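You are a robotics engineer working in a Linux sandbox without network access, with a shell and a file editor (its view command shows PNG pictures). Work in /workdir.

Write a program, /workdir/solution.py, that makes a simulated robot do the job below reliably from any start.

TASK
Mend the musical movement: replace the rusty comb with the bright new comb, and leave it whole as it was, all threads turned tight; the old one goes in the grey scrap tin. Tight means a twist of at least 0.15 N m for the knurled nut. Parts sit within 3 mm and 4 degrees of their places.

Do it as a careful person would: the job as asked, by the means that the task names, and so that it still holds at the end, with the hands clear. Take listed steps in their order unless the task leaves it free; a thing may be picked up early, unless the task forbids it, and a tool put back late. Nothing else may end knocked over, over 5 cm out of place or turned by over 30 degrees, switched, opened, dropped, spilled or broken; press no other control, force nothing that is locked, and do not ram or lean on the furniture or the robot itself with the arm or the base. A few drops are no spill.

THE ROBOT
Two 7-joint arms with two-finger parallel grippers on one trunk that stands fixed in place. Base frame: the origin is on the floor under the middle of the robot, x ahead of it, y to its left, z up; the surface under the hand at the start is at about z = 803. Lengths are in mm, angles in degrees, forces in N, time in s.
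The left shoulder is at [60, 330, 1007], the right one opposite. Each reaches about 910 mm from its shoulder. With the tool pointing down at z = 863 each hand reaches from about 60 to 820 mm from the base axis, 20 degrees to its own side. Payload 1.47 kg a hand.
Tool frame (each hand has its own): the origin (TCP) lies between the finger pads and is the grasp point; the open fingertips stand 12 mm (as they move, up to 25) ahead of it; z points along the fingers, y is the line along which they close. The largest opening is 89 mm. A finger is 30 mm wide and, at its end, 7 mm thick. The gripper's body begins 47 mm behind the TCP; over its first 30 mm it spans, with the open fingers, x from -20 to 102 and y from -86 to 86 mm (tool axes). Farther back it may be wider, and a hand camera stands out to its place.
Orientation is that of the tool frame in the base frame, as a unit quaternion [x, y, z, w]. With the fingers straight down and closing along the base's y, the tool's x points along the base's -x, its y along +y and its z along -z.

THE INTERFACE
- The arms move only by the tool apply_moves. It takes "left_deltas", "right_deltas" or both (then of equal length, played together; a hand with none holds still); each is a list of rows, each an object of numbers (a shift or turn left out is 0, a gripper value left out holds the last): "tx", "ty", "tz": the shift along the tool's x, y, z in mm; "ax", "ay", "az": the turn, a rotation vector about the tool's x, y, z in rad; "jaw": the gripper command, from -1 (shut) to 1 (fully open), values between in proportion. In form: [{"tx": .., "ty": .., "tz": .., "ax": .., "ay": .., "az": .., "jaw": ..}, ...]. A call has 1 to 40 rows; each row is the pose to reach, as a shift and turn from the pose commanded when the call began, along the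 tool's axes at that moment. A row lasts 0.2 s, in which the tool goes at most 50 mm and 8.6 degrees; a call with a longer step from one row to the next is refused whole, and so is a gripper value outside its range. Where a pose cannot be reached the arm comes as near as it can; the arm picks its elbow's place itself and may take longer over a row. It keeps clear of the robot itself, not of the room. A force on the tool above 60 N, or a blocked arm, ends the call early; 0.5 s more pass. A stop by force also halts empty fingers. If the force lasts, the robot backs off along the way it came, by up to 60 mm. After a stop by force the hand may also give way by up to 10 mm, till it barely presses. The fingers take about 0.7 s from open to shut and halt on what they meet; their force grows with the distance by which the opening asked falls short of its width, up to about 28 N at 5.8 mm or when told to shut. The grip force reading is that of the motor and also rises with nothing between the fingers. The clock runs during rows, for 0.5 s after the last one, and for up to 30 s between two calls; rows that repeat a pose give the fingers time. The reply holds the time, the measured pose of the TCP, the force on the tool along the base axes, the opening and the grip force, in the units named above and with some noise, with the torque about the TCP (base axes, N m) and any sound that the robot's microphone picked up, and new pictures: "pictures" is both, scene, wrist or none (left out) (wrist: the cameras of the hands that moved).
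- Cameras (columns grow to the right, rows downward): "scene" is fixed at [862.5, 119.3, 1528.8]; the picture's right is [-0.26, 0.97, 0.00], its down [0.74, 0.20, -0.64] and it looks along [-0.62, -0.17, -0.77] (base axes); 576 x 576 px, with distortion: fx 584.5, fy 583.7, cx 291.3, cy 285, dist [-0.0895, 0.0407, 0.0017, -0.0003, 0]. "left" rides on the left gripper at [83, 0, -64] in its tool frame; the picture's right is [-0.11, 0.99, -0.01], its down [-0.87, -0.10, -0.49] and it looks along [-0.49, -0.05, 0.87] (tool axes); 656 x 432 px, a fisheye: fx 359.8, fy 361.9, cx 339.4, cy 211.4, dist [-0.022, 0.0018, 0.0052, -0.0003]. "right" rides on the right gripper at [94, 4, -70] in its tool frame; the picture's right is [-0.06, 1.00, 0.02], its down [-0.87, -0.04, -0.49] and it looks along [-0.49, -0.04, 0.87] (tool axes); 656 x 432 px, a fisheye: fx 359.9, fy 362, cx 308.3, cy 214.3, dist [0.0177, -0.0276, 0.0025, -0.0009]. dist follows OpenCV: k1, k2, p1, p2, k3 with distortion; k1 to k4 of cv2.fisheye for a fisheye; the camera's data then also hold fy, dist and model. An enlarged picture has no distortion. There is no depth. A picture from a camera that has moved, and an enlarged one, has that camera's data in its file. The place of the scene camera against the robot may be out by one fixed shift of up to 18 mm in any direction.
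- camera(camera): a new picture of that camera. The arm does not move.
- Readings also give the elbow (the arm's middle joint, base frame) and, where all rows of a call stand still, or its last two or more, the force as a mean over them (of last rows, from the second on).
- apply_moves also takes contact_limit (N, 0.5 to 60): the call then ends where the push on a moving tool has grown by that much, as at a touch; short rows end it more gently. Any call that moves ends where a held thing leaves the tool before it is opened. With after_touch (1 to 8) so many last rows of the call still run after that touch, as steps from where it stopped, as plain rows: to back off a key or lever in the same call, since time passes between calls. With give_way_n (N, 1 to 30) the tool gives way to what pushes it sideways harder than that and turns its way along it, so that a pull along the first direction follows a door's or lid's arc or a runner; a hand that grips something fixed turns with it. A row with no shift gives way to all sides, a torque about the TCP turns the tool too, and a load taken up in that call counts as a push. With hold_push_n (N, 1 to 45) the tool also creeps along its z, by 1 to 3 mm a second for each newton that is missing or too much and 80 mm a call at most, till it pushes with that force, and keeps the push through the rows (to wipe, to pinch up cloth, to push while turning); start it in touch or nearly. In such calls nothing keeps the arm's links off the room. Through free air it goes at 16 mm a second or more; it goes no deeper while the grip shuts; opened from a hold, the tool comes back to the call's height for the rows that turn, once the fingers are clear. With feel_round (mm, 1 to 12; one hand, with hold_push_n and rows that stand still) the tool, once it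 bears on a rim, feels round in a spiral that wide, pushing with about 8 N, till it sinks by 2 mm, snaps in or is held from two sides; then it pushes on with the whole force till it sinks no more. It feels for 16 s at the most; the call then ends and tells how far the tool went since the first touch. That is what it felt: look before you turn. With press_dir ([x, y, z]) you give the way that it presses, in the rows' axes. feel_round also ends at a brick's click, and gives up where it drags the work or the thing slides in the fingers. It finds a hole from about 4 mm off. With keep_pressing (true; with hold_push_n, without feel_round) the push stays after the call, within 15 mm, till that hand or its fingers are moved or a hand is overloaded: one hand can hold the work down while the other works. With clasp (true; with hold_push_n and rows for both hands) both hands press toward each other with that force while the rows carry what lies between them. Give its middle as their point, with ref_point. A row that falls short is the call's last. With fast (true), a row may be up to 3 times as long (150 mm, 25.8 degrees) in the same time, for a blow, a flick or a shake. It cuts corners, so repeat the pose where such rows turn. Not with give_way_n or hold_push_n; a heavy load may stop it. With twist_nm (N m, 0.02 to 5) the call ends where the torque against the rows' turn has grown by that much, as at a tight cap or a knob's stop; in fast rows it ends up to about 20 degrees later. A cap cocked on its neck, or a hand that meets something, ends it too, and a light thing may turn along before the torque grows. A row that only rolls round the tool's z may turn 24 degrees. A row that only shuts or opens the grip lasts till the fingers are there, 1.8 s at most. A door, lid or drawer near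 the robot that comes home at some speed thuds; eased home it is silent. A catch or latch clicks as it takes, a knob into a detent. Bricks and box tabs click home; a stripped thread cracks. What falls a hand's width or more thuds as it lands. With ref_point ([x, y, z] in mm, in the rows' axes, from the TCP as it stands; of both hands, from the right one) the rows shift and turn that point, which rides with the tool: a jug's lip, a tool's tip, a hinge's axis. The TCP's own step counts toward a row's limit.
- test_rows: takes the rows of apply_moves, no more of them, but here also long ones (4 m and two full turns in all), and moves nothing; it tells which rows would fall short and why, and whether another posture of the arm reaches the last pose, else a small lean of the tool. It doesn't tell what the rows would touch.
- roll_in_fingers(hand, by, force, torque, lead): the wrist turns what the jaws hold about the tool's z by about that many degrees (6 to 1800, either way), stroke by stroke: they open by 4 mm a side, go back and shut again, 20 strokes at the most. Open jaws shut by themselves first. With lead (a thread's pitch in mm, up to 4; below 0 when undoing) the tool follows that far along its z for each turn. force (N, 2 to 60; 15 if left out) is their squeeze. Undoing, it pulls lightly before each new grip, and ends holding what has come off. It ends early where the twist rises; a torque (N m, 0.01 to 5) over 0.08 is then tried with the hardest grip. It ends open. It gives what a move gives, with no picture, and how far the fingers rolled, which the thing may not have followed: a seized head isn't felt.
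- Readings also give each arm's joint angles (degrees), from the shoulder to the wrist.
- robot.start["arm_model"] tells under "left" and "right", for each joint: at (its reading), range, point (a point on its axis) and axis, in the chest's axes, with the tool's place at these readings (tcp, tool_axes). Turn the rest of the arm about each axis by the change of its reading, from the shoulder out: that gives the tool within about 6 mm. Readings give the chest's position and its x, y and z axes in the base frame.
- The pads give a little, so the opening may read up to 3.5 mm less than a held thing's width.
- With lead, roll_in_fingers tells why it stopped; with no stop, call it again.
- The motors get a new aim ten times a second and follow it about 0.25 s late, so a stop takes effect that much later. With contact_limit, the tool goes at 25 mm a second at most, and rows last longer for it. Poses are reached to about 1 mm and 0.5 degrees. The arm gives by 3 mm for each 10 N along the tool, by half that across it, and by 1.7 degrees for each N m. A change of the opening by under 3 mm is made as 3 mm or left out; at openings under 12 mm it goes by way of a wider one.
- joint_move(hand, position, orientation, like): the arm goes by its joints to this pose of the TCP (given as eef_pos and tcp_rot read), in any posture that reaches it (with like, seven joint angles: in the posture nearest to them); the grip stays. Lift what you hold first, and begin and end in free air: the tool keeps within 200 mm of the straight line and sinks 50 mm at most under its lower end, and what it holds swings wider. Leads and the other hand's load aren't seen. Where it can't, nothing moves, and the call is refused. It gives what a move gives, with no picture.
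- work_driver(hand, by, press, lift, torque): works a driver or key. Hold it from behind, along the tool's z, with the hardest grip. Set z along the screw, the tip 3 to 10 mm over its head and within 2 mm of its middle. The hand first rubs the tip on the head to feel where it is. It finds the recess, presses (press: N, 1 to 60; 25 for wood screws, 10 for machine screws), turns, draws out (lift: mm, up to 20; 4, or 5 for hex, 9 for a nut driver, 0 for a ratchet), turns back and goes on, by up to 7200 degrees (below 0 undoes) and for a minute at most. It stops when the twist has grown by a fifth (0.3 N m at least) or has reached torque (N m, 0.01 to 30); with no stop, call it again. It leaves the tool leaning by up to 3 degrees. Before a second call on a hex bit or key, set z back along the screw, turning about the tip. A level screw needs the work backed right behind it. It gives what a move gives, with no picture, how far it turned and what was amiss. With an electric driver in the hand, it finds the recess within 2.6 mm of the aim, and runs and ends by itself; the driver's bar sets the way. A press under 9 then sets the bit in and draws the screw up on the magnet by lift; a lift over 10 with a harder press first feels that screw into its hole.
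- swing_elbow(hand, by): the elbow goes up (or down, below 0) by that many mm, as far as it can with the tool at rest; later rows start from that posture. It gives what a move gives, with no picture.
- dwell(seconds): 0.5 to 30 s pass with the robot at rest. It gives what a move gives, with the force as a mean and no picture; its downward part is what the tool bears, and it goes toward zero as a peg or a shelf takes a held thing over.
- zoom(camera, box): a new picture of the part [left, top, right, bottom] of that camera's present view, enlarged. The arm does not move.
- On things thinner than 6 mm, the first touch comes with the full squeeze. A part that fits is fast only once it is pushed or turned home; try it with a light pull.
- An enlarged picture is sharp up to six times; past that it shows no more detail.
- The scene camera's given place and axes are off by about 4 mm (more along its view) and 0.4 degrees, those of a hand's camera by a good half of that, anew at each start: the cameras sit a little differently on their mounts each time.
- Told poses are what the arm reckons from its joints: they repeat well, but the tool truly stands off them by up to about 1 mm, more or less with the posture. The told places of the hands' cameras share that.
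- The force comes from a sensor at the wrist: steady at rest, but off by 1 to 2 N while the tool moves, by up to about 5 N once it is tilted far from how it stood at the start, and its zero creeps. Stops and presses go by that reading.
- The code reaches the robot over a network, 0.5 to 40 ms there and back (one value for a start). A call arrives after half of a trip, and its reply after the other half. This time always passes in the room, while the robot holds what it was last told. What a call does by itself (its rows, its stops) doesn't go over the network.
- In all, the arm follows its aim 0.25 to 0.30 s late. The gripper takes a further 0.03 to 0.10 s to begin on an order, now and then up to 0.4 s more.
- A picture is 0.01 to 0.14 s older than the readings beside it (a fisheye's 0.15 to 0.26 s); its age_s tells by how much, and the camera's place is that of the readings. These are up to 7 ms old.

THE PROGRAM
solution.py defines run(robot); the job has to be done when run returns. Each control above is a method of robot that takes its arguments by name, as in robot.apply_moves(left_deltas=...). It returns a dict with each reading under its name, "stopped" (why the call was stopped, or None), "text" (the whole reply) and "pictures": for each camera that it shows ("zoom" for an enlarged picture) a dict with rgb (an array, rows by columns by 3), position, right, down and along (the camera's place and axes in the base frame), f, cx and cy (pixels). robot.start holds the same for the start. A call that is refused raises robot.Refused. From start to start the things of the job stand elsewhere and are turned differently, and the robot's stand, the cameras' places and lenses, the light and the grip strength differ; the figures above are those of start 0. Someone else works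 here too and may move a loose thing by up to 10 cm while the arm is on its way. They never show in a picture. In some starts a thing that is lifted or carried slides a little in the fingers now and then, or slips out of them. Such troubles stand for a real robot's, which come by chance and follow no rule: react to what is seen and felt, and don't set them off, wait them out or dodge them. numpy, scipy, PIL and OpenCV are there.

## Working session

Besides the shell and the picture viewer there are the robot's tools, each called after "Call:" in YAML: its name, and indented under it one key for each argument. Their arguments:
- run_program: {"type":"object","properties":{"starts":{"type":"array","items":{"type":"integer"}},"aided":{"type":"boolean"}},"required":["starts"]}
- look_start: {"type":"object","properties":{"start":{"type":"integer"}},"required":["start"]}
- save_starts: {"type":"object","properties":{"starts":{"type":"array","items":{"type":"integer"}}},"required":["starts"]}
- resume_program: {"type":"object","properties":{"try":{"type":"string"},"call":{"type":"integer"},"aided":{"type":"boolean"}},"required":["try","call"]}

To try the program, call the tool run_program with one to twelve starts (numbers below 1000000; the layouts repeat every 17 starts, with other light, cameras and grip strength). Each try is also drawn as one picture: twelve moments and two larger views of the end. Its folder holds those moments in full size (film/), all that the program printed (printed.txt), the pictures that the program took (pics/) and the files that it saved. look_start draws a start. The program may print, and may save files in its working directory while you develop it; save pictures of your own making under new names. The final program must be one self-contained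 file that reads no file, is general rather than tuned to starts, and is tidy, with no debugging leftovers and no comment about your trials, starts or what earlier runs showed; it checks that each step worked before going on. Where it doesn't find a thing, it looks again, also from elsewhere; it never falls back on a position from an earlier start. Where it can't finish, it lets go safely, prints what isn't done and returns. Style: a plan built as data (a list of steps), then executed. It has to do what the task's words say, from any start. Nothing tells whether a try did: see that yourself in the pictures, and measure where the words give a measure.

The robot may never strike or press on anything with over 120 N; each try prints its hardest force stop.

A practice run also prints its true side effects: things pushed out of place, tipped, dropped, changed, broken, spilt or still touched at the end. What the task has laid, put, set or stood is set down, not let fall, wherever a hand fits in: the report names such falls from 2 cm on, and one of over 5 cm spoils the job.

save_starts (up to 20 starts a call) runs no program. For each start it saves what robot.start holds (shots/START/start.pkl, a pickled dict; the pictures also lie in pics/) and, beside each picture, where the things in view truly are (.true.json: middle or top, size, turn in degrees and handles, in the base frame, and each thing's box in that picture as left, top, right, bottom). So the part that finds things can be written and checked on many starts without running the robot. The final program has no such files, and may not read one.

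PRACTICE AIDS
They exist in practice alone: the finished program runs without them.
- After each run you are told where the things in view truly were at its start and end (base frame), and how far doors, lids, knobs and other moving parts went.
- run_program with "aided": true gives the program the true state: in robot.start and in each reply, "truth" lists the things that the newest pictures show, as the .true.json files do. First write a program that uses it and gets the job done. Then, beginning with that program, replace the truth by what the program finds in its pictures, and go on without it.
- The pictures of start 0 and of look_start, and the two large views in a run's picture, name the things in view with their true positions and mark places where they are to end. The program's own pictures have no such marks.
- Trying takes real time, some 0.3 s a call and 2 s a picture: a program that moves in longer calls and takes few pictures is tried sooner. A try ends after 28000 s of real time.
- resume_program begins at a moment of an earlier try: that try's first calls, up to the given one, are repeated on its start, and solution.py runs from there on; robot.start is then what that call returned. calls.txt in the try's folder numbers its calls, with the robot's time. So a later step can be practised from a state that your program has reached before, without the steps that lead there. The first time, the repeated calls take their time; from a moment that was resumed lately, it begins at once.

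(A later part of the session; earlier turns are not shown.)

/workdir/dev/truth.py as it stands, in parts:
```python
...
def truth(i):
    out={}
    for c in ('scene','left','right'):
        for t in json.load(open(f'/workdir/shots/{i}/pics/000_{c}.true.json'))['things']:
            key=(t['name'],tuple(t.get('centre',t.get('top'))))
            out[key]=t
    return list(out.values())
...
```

```bash
cd /workdir && ls . dev dev/parts runs && cat dev/head.py dev/parts/10_geometry.py dev/parts/20_arm.py dev/guard.py
```

```text
.:
dev
pics
runs
shots
solution.py
start0

dev:
base0.py
guard.py
head.py
m1.png
m2.png
mont.py
ortho0.py
parts
truth.py
v.png

dev/parts:
10_geometry.py
20_arm.py

runs:
002_start0
004_start0
005_start0
006_start0
007_start0
008_start0
009_start0
010_start0
010_start1
010_start2
010_start3
import cv2
import numpy as np
from scipy import ndimage
from scipy.spatial.transform import Rotation

# ---------------------------------------------------------------- geometry

UP = np.array([0.0, 0.0, 1.0])


class Trouble(Exception):
    """A step did not work out."""


def wrap(angle):
    return (angle + 180.0) % 360.0 - 180.0


def heading(v):
    return np.degrees(np.arctan2(v[1], v[0]))


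def unit(v):
    return v / np.maximum(np.linalg.norm(v, axis=-1, keepdims=True), 1e-9)


def turn(axis, degrees):
    return Rotation.from_euler(axis, degrees, degrees=True).as_matrix()


def grid(*axes):
    """All combinations of the given values, one to a row."""
    return np.stack(np.meshgrid(*axes, indexing="ij"), -1).reshape(-1, len(axes)).astype(float)


class Pose:
    """A frame given by its origin p and its axes R."""

    def __init__(self, p=(0, 0, 0), R=None):
        self.p = np.array(p, float)
        self.R = np.eye(3) if R is None else np.array(R, float)

    def __matmul__(self, other):
        return Pose(self.p + self.R @ other.p, self.R @ other.R)

    def __call__(self, points):
        return np.asarray(points, float) @ self.R.T + self.p

    def inverse(self):
        return Pose(-self.R.T @ self.p, self.R.T)

    def shifted(self, by):
        return Pose(self.p + by, self.R)

    def at_height(self, z):
        return Pose([self.p[0], self.p[1], z], self.R)

    def angle_to(self, other):
        return np.degrees(Rotation.from_matrix(self.R.T @ other.R).magnitude())

    def distance_to(self, other):
        return np.linalg.norm(self.p - other.p)

    @property
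    def yaw(self):
        return heading(self.R[:, 0])

    @property
    def tilt(self):
        """The angle between the z axis and the vertical, whichever way up."""
        return np.degrees(np.arccos(min(1.0, abs(self.R[2, 2]))))


def level(p, yaw):
    return Pose(p, turn("z", yaw))


def downward(p, yaw, lean=0.0):
    """A tool pose with the camera toward yaw and the fingers leaning that way."""
    return Pose(p, turn("z", yaw) @ turn("x", 180) @ turn("y", lean))


# -------------------------------------------------------------------- arms

FULL_OPENING = 89.0
WRIST_BEHIND, WRIST_ASIDE = 247.0, 76.0     # from the TCP to the middle of the wrist
EASY_STRETCH, FULL_STRETCH = 634.0, 643.0   # from the shoulder to the middle of the wrist
ROW_KEYS = ("tx", "ty", "tz", "ax", "ay", "az")


def tips_ahead(opening):
    """How far the fingertips stand ahead of the TCP."""
    return np.interp(opening, [0, 15, 22, 32, 50, 70, 89], [23.1, 23.6, 23.6, 23.2, 21.4, 18.2, 13.5])


def jaw_value(opening):
    return float(np.clip(2 * opening / FULL_OPENING - 1, -1, 1))


class Arm:
    """One arm, moved by poses in the base frame."""

    def __init__(self, robot, side):
        self.robot, self.side = robot, side
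        model = robot.start["arm_model"][side]
        self.shoulder = np.add(robot.start["chest position"], model["point"][0])
        self.note(robot.start)
        self.aim = self.pose

    def note(self, reply):
        self.reply = reply
        self.pose = Pose(self.reading("eef_pos"), Rotation.from_quat(self.reading("tcp_rot")).as_matrix())
        self.opening = self.reading("opening")

    def reading(self, name):
        return self.reply[f"{self.side}_{name}"]

    def bearing(self, p):
        return heading(np.subtract(p[:2], self.shoulder[:2]))

    def stretch(self, pose):
        """The least distance from shoulder to wrist that this tool pose needs."""
        axis = pose.R[:, 2]
        to_wrist = pose.p - WRIST_BEHIND * axis - self.shoulder
        along = to_wrist @ axis
        return np.hypot(along, np.linalg.norm(to_wrist - along * axis) - WRIST_ASIDE)

    def drawn_in(self, pose, limit=EASY_STRETCH):
        """The pose, shifted level toward the shoulder until it is within reach."""
        inward = unit((self.shoulder - pose.p) * [1, 1, 0])
        for _ in range(8):
            pose = pose.shifted(inward * max(0.0, self.stretch(pose) - limit))
        return pose

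    def coordinates(self, pose):
        """Position, roll of the wrist from the middle of its range, and tilt of a tool pose."""
        axis = np.cross(-UP, pose.R[:, 2])
        tilt = unit(axis) * np.arcsin(min(1.0, np.linalg.norm(axis)))
        yaw = heading(Rotation.from_rotvec(-tilt).apply(pose.R[:, 0]))
        return np.r_[pose.p, wrap(yaw - self.bearing(pose.p)), np.degrees(tilt[:2])]

    def pose_at(self, c):
        tilt = Rotation.from_rotvec([c[4], c[5], 0], degrees=True).as_matrix()
        return Pose(c[:3], tilt @ downward(c[:3], c[3] + self.bearing(c)).R)

    def roll(self, pose):
        return self.coordinates(pose)[3]

    def line(self, start, goal, step):
        """Poses, one to a row, on a way that keeps the wrist within its range."""
        a, b = self.coordinates(start), self.coordinates(goal)
        poses = [self.pose_at(a + (b - a) * t) for t in np.linspace(0, 1, 9)]
        fastest = 8 * max(u.angle_to(v) for u, v in zip(poses, poses[1:]))
        count = int(np.ceil(max(start.distance_to(goal) / step, fastest / 7.5, 1)))
        return [self.pose_at(a + (b - a) * k / count) for k in range(1, count + 1)]

    def play(self, poses, opening=None, **options):
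        """Runs through the poses; tells why the move was stopped, or None."""
        for first in range(0, len(poses), 40):
            chunk, rows = poses[first:first + 40], []
            for pose in chunk:
                step = self.aim.inverse() @ pose
                values = np.r_[step.p, Rotation.from_matrix(step.R).as_rotvec()]
                rows.append(dict(zip(ROW_KEYS, np.round(values, 5).tolist())))
            if opening is not None:
                rows[0]["jaw"] = jaw_value(opening)
            self.note(self.robot.apply_moves(**{f"{self.side}_deltas": rows}, **options))
            stopped, goal = self.reply["stopped"], chunk[-1]
            if not stopped and self.pose.distance_to(goal) < 4 and self.pose.angle_to(goal) < 2:
                self.aim = goal
                continue
            unturned = self.aim.angle_to(goal) < 0.05 and self.pose.angle_to(goal) < 0.8
            self.aim = Pose(self.pose.p, goal.R if unturned else self.pose.R)
            if stopped or self.pose.distance_to(goal) > 15 or self.pose.angle_to(goal) > 6:
                return stopped or "the arm fell short"
            return self.play(self.line(self.aim, goal, 20) + poses[first + 40:], **options) if poses[first + 40:] else None
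        return None

    def move(self, goal, step=35.0, rest=0, **options):
        return self.play(self.line(self.aim, goal, step) + [goal] * rest, **options)

    def set_jaws(self, opening):
        return self.play([self.aim], opening)

    def settle(self, goal, point=(0, 0, 20), within=0.3):
        """Trims the pose until a point that rides with the tool stands where it should."""
        for _ in range(4):
            error = goal(point) - self.pose(point)
            if np.linalg.norm(error * [1, 1, 0.5]) < within:
                break
            self.play([self.aim.shifted(error)] * 2)
        self.aim = Pose(goal.p, self.aim.R)


import time as _time, pickle as _pickle, os as _os
class Guard:
    """development watchdog and recorder"""
    def __init__(s, robot, calls=250, secs=900):
        s._r = robot; s._n = 0; s._calls = calls; s._t0 = _time.time(); s._secs = secs
        s.start = robot.start; s.Refused = robot.Refused; s.tag = ''; s._last = robot.start
        _os.makedirs('rec', exist_ok=True); s._log = open('moves.txt', 'w'); s._save(robot.start)
    def _save(s, rep):
        if rep.get('pictures'):
            pics = {c: dict(p, rgb=cv2.imencode('.png', p['rgb'])[1]) for c, p in rep['pictures'].items()}
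            _pickle.dump(dict(pictures=pics, truth=rep.get('truth'), tag=s.tag, last={k: v for k, v in s._last.items() if k not in ('pictures', 'truth', 'text')}), open(f'rec/{s._n:03d}.pkl', 'wb'))
    def __getattr__(s, name):
        f = getattr(s._r, name)
        def call(**kw):
            s._n += 1
            if s._n > s._calls or _time.time() - s._t0 > s._secs: raise SystemError('watchdog')
            rep = f(**kw)
            if 'left_eef_pos' in rep: s._last = rep
            for h in ('left', 'right'):
                if h + '_deltas' in kw:
                    print(s._n, h, 't', rep['time'], 'real', round(_time.time() - s._t0), 'rows', len(kw[h + '_deltas']), {k: v for k, v in kw.items() if 'deltas' not in k}, 'p', rep[h+'_eef_pos'], 'F', rep[h+'_contact_force'], 'M', rep[h+'_moment'], 'open', rep[h+'_opening'], 'J', rep[h+'_joint angles'], rep['stopped'] or '', file=s._log, flush=True)
            s._save(rep)
            return rep
        return call
```

```bash
cd /workdir && cat solution.py | sed -n '/^def run/,$p' | head -120; cat dev/truth.py dev/ortho0.py dev/mont.py; nproc; free -g
```

```text
def run(robot):
    robot = Guard(robot, 80, 400)
    T = {t['name']: t for t in robot.start['truth']}
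    arms = [Arm(robot, s) for s in ('left', 'right')]
    mv = level(T['musical movement']['centre'], T['musical movement']['yaw']); z0 = T['musical movement']['foot_top_z'][0]
    bar = np.array(T['brass clamp bar']['centre'])
    arms.sort(key=lambda a: np.linalg.norm(a.shoulder - bar))
    A, B = arms
    def mount(a):
        p = robot.start['pictures'][a.side]
        return Pose(robot.start[a.side + '_eef_pos'], Rotation.from_quat(robot.start[a.side + '_tcp_rot']).as_matrix()).inverse() @ Pose(p['position'], np.array([p['right'], p['down'], p['along']]).T)
    M = mount(A)
    sg = np.sign(B.shoulder[1]); park = np.array([330, sg * 380, 1150.])
    print('park', B.move(B.pose_at(np.r_[park, -sg * 120, 0, 0])))
    def camera_at(c, roll=0, lean=30):
        t = downward([0, 0, 0], A.bearing(c) + roll, lean)
        return A.drawn_in(t.shifted(np.array(c) - t(M.p)))
    out = unit((mv.p - A.shoulder) * [1, 1, 0]); side = np.cross(UP, out)
    mid = np.r_[mv.p[:2], z0 + 420] - out * 40
    for a, b in ((-100, 130 * -sg), (-100, 130 * sg), (100, 130 * sg), (100, 130 * -sg)):
        robot.tag = 'survey'
        print('survey', A.move(camera_at(mid + out * a + side * b), rest=2, pictures='wrist'))
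    def zoom(points, margin=10):
        p = robot.start['pictures'][A.side]; d = (A.pose @ M).inverse()(points)
        t = np.arctan2(np.hypot(d[:, 0], d[:, 1]), d[:, 2]); k = p['dist']; t = t * (1 + k[0]*t**2 + k[1]*t**4 + k[2]*t**6 + k[3]*t**8)
        uv = unit(d[:, :2]) * t[:, None] * p['f'] + [p['cx'], p['cy']]
        box = np.r_[np.maximum(uv.min(0) - margin, 0), np.minimum(uv.max(0) + margin, [656, 432])].round().astype(int).tolist()
        z = robot.zoom(camera=A.side, box=box)['pictures']['zoom']; print(robot.tag, box, z['rgb'].shape, z['f'], z['cx'], z['cy'], np.round(A.pose.R.T @ z['along'], 3))
    yaw = min((mv.yaw, mv.yaw + 180), key=lambda y: abs(wrap(y - A.bearing(mv.p))))
    box = mv(grid([-100, 100], [-65, 65], [-20, 60]))
    robot.tag = 'movement'
    print(A.move(camera_at(np.r_[mv.p[:2], z0 + 290], wrap(yaw - A.bearing(mv.p))), rest=2)); zoom(box)
    t = downward(np.r_[mv.p[:2], z0 + 160], yaw, 15)
    print(A.move(A.drawn_in(t), rest=2)); zoom(box)
    if 'bright new comb' in T:
        nc = level(T['bright new comb']['centre'], T['bright new comb']['yaw']); c = nc([0, -10, 0])
        robot.tag = 'comb'
        for roll in (0, 110, -110):
            t = downward(np.r_[c[:2], z0 + 140], A.bearing(c) + roll)
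            print(A.move(A.drawn_in(t.shifted(-15 * t.R[:, 0])), rest=2, opening=60)); zoom(nc(grid([-50, 50], [-30, 30], [0])))
    robot.tag = 'fingers'
    spot = mv([-210, 40, 0]); spot[2] = z0 + 170
    t = downward(spot, A.bearing(spot), 35)
    print(A.move(A.drawn_in(t), rest=2))
    for o in (22, 50):
        A.set_jaws(o); A.play([A.aim] * 2); zoom(A.pose(grid([-15, 15], [-o / 2 - 8, o / 2 + 8], [0, 24])))
import json,glob,sys,pickle
def truth(i):
    out={}
    for c in ('scene','left','right'):
        for t in json.load(open(f'/workdir/shots/{i}/pics/000_{c}.true.json'))['things']:
            key=(t['name'],tuple(t.get('centre',t.get('top'))))
            out[key]=t
    return list(out.values())
if __name__=='__main__':
    for i in map(int,sys.argv[1:]):
        s=pickle.load(open(f'/workdir/shots/{i}/start.pkl','rb'))
        print('--',i,s['left_eef_pos'],s['right_eef_pos'],s['pictures']['scene']['position'],s['chest position'])
        for t in truth(i):
            print('   ',t['name'],t.get('centre',t.get('top')),t.get('size'),t.get('yaw'),t.get('tilt'),t.get('foot_top_z'),t.get('handles',''))
import pickle,numpy as np,cv2,sys
sys.path.insert(0,'dev')
from truth import truth
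def project(p,X):
    d=X-p['position']; x=d@p['right'];y=d@p['down'];z=d@p['along']
    ok=z>1; z=np.maximum(z,1e-3); a=x/z;b=y/z;r=np.hypot(a,b)+1e-12
    k=p.get('dist')
    if p.get('model')=='fisheye':
        t=np.arctan(r); td=t*(1+k[0]*t**2+k[1]*t**4+k[2]*t**6+k[3]*t**8); a=a*td/r;b=b*td/r
    elif p.get('model')=='radial':
        r2=r*r; ok&=r<1; g=1+k[0]*r2+k[1]*r2**2+k[4]*r2**3
        a,b=a*g+2*k[2]*a*b+k[3]*(r2+2*a*a),b*g+k[2]*(r2+2*b*b)+2*k[3]*a*b
    u=p['f']*a+p['cx'];v=p.get('fy',p['f'])*b+p['cy']
    H,W=p['rgb'].shape[:2]
    return u,v,ok&(u>=0)&(v>=0)&(u<W-1)&(v<H-1)
if __name__=='__main__':
  ims=[]
  for i in range(17):
    tr=truth(i)+truth(i+17); z=[t for t in tr if t['name']=='musical movement'][0]['foot_top_z'][0]
    xs=np.arange(100,950,2.);ys=np.arange(-550,550,2.)
    X=np.stack(np.broadcast_arrays(xs[:,None],ys[None],z),-1)
    out=np.zeros(X.shape,np.uint8)
    for j,c in ((i,'right'),(i,'left'),(i+17,'scene'),(i,'scene')):
        p=pickle.load(open(f'shots/{j}/start.pkl','rb'))['pictures'][c]
        u,v,ok=project(p,X); im=cv2.remap(p['rgb'],u.astype('f4'),v.astype('f4'),1); out[ok]=im[ok]
    out=out[...,::-1].copy()
    px=lambda x,y:(int((y+550)/2),int((x-100)/2))
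    for s in (330,-330): cv2.circle(out,px(60,s),345,(0,255,0),1)
    for t in tr:
        if 'size' in t and 'centre' in t:
            a=np.radians(t['yaw']);e=np.array([[np.cos(a),np.sin(a)],[-np.sin(a),np.cos(a)]])
            q=np.array(t['centre'][:2])+(np.array([[1,1],[1,-1],[-1,-1],[-1,1]])*t['size'][:2]/2)@e
            cv2.polylines(out,[np.array([px(*k) for k in q])],True,(255,0,255),1)
    cv2.putText(out,str(i),(5,30),0,1,(0,255,255),2); ims.append(out)
  ims.append(ims[0]*0)
  cv2.imwrite('dev/m1.png',np.vstack([np.hstack(ims[r*3:r*3+3]) for r in range(3)]))
  cv2.imwrite('dev/m2.png',np.vstack([np.hstack(ims[9+r*3:9+r*3+3]) for r in range(3)]))
import cv2,sys,numpy as np
out=sys.argv[1]; cols=int(sys.argv[2]); size=int(sys.argv[3]); fs=sys.argv[4:]
ims=[]
for f in fs:
    im=cv2.imread(f); k=size/max(im.shape[:2]); im=cv2.resize(im,None,fx=k,fy=k,interpolation=cv2.INTER_AREA if k<1 else cv2.INTER_CUBIC)
    cv2.putText(im,'/'.join(f.split('/')[-3::2])[:-4] if 'pics' in f or 'film' in f else f[-30:-4],(3,14),0,0.45,(0,255,255),1)
    ims.append(im)
H=max(i.shape[0] for i in ims);W=max(i.shape[1] for i in ims)
ims=[cv2.copyMakeBorder(i,0,H-i.shape[0],0,W-i.shape[1],0) for i in ims]
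while len(ims)%cols: ims.append(np.zeros_like(ims[0]))
cv2.imwrite(out,np.vstack([np.hstack(ims[r:r+cols]) for r in range(0,len(ims),cols)]))
2
               total        used        free      shared  buff/cache   available
Mem:               3           0           3           0           0           3
Swap:              0           0           0
```

```bash
cd /workdir && cat > dev/rec.py <<'E'
import pickle,glob,cv2,numpy as np,sys
def load(f):
    r=pickle.load(open(f,'rb'))
    for p in r['pictures'].values(): p['rgb']=cv2.imdecode(p['rgb'],1)
    r['file']=f
    return r
def recs(d): return [load(f) for f in sorted(glob.glob(d+'/rec/*.pkl'))]
def sheet(out,ims,cols,size,names=None):
    o=[]
    for i,im in enumerate(ims):
        if im.ndim==2: im=np.dstack([im]*3)
        k=size/max(im.shape[:2]); im=cv2.resize(np.ascontiguousarray(im[...,::-1]).astype('u1'),None,fx=k,fy=k,interpolation=cv2.INTER_AREA if k<1 else cv2.INTER_CUBIC)
        if names: cv2.putText(im,str(names[i]),(3,14),0,0.45,(0,255,255),1)
        o.append(im)
    H=max(i.shape[0] for i in o);W=max(i.shape[1] for i in o)
    o=[cv2.copyMakeBorder(i,0,H-i.shape[0],0,W-i.shape[1],0) for i in o]
    while len(o)%cols: o.append(np.zeros_like(o[0]))
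    cv2.imwrite(out,np.vstack([np.hstack(o[r:r+cols]) for r in range(0,len(o),cols)]))
if __name__=='__main__':
    ims=[];names=[]
    for r in recs(sys.argv[1]):
        for c,p in r['pictures'].items():
            if len(sys.argv)>4 and not any(t in r['tag'] for t in sys.argv[4:]): continue
            ims.append(p['rgb']);names.append(r['file'][-7:-4]+' '+c+' '+r['tag'])
    sheet('dev/v.png',ims,int(sys.argv[2]),int(sys.argv[3]),names)
E
python3 dev/rec.py runs/010_start1 4 480
```

```text
(no output)
```

View /workdir/dev/v.png

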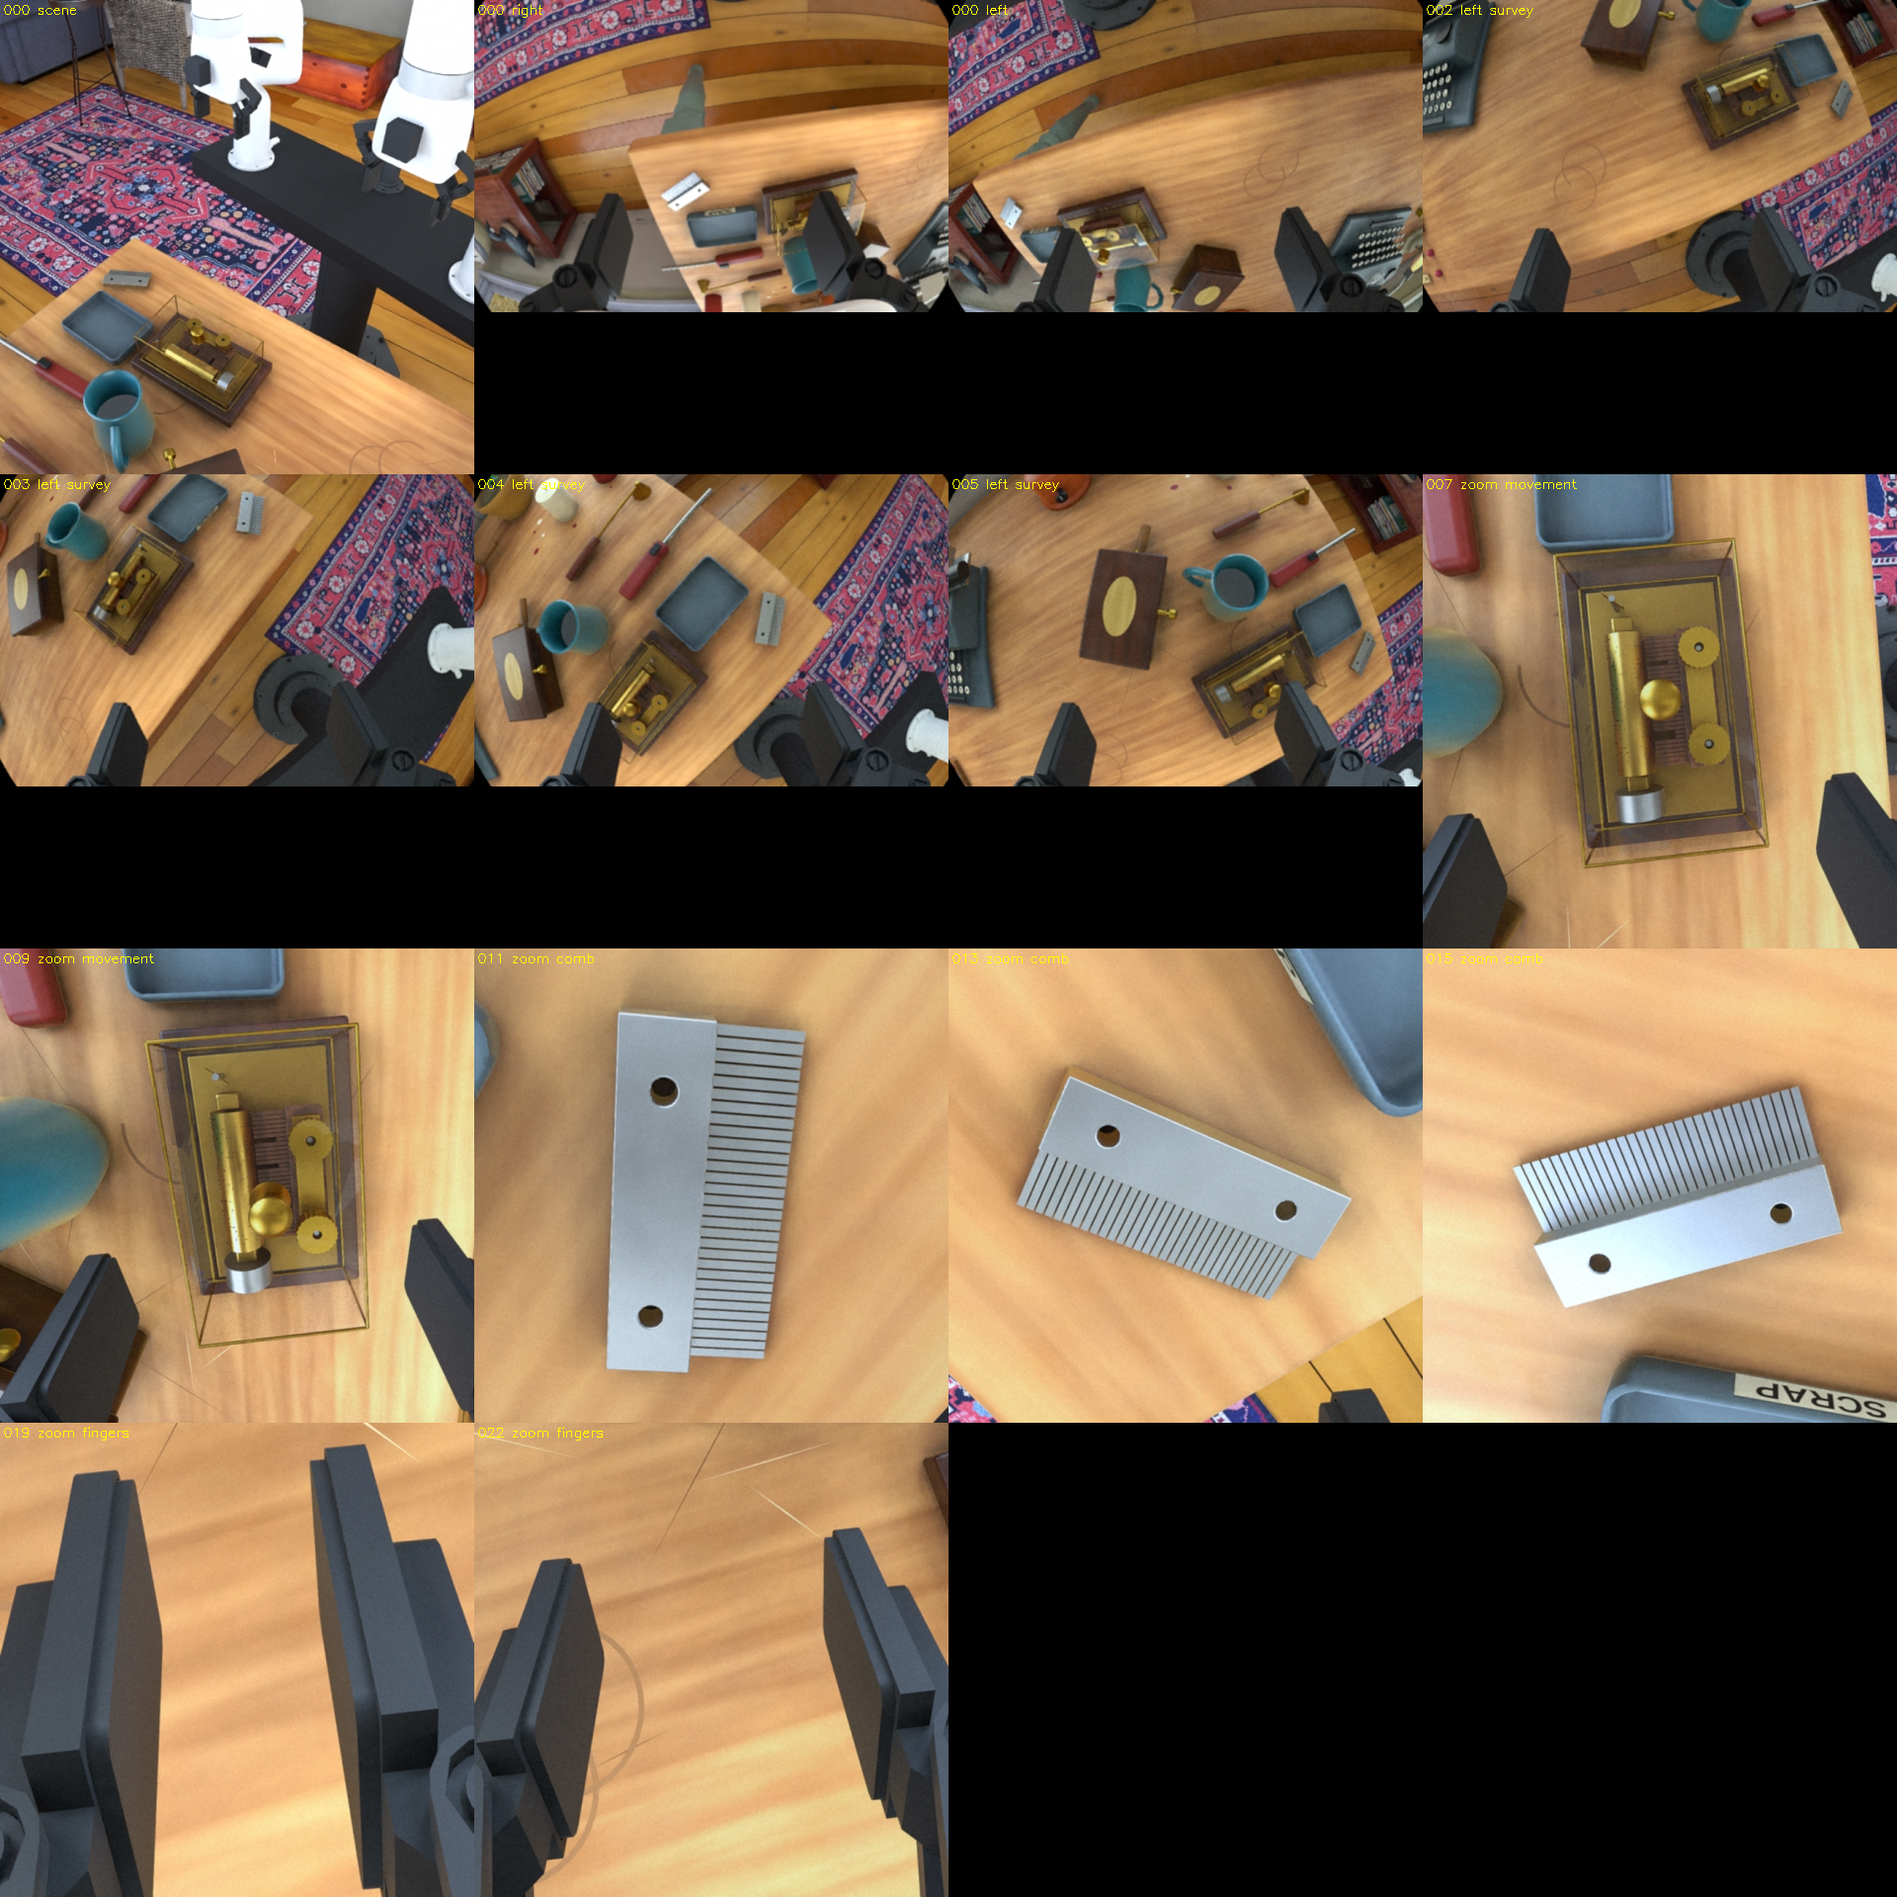

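```bash
cd /workdir && cat > /tmp/reach.py <<'E'
import sys; sys.path.insert(0,'dev')
from truth import truth
import numpy as np
for i in range(17):
    T={}
    for t in truth(i)+truth(i+17): T.setdefault(t['name'],t)
    m=T['musical movement']; a=np.radians(m['yaw']); R=np.array([[np.cos(a),-np.sin(a)],[np.sin(a),np.cos(a)]]); c=np.array(m['centre'][:2])
    P={'s1':c+R@[26.5,-23],'s2':c+R@[-26.5,-23],'knob':c}
    for k,n in (('tin','grey scrap tin'),('new','bright new comb')):
        if n in T: P[k]=np.array(T[n]['centre'][:2])
    print(i,m['centre'],m['yaw'],m['size'],' '.join(f"{k}:{np.linalg.norm(p-[60,330]):.0f}/{np.linalg.norm(p-[60,-330]):.0f}" for k,p in P.items()),'loc',[np.round(R.T@(P[k]-c)).astype(int).tolist() for k in ('tin','new') if k in P], T['grey scrap tin']['size'])
print(sorted({t['name'] for i in range(17) for t in truth(i)}))
E
python3 /tmp/reach.py; python3 dev/ortho0.py
```

```text
0 [543.0, 31.0, 837.0] -136.0 [186.0, 118.0, 68.0] s1:540/574 s2:553/627 knob:568/603 tin:564/408 new:446/409 loc [[199, 11], [191, -108]] [134.0, 98.0, 22.0]
1 [621.0, 107.0, 836.0] -78.0 [191.0, 121.0, 70.0] s1:600/679 s2:570/703 knob:604/711 tin:737/677 new:707/564 loc [[180, 25], [233, -81]] [135.0, 97.0, 20.0]
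2 [539.0, -52.0, 839.0] -179.0 [182.0, 115.0, 67.0] s1:578/543 s2:619/588 knob:613/554 tin:490/386 new:514/585 loc [[194, 14], [40, -112]] [131.0, 97.0, 20.0]
3 [557.0, -163.0, 834.0] -173.0 [188.0, 119.0, 69.0] s1:666/504 s2:699/555 knob:700/524 tin:586/328 new:497/395 loc [[206, -9], [187, -118]] [129.0, 97.0, 21.0]
4 [586.0, -211.0, 830.0] 152.0 [193.0, 122.0, 71.0] s1:722/535 s2:773/574 knob:755/539 tin:560/370 new:718/621 loc [[223, 32], [9, -123]] [132.0, 94.0, 21.0]
5 [614.0, 6.0, 841.0] -135.0 [190.0, 120.0, 70.0] s1:613/617 s2:627/669 knob:642/648 tin:624/451 new:541/673 loc [[206, 1], [-43, -121]] [132.0, 99.0, 22.0]
6 [580.0, 92.0, 832.0] -158.0 [191.0, 121.0, 70.0] s1:537/652 s2:574/702 knob:572/670 tin:454/473 new:366/566 loc [[210, 0], [174, -123]] [134.0, 94.0, 22.0]
7 [665.0, 67.0, 836.0] -113.0 [191.0, 121.0, 70.0] s1:637/689 s2:637/734 knob:660/724 tin:697/565 new:576/538 loc [[208, 4], [152, -106]] [136.0, 99.0, 21.0]
8 [685.0, 36.0, 842.0] -156.0 [189.0, 120.0, 69.0] s1:656/701 s2:691/753 knob:691/724 tin:601/515 new:480/542 loc [[208, 27], [212, -107]] [135.0, 94.0, 22.0]
9 [556.0, -10.0, 836.0] -174.0 [183.0, 116.0, 67.0] s1:566/578 s2:608/624 knob:601/590 tin:478/400 new:383/469 loc [[212, 20], [221, -89]] [134.0, 95.0, 21.0]
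10 [557.0, -76.0, 833.0] 165.0 [183.0, 115.0, 67.0] s1:608/555 s2:657/593 knob:642/558 tin:530/376 new:488/478 loc [[181, 79], [157, -29]] [137.0, 98.0, 21.0]
11 [571.0, -44.0, 829.0] -167.0 [186.0, 117.0, 68.0] s1:599/567 s2:634/618 knob:633/586 tin:486/423 new:419/511 loc [[195, -46], [158, -148]] [135.0, 94.0, 21.0]
12 [683.0, 104.0, 825.0] -116.0 [187.0, 118.0, 69.0] s1:638/725 s2:643/772 knob:663/759 tin:697/579 new:585/507 loc [[234, 18], [235, -98]] [138.0, 94.0, 21.0]
13 [664.0, 92.0, 837.0] -104.0 [195.0, 124.0, 72.0] s1:631/702 s2:623/743 knob:649/737 tin:778/655 new:701/554 loc [[213, 75], [245, -25]] [129.0, 99.0, 21.0]
14 [584.0, -53.0, 831.0] 164.0 [183.0, 116.0, 67.0] s1:616/591 s2:667/628 knob:649/593 tin:499/434 new:406/500 loc [[190, 47], [241, -54]] [136.0, 94.0, 20.0]
15 [600.0, -61.0, 837.0] -176.0 [181.0, 115.0, 67.0] s1:632/588 s2:673/637 knob:667/603 tin:543/404 new:438/480 loc [[210, 24], [215, -105]] [134.0, 98.0, 21.0]
16 [668.0, -48.0, 844.0] 154.0 [191.0, 121.0, 70.0] s1:688/672 s2:740/705 knob:716/670 tin:544/509 new:505/587 loc [[187, 69], [209, -27]] [132.0, 96.0, 21.0]
['brass clamp bar', 'bright new comb', 'candle snuffer', 'clear dust cover', 'grey scrap tin', 'knurled nut', 'lighter trigger', 'long gas lighter', 'music box crank', 'music box lid', 'musical movement', 'pillar candle', 'plant jug', 'rusty comb', 'scrap tin']
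```

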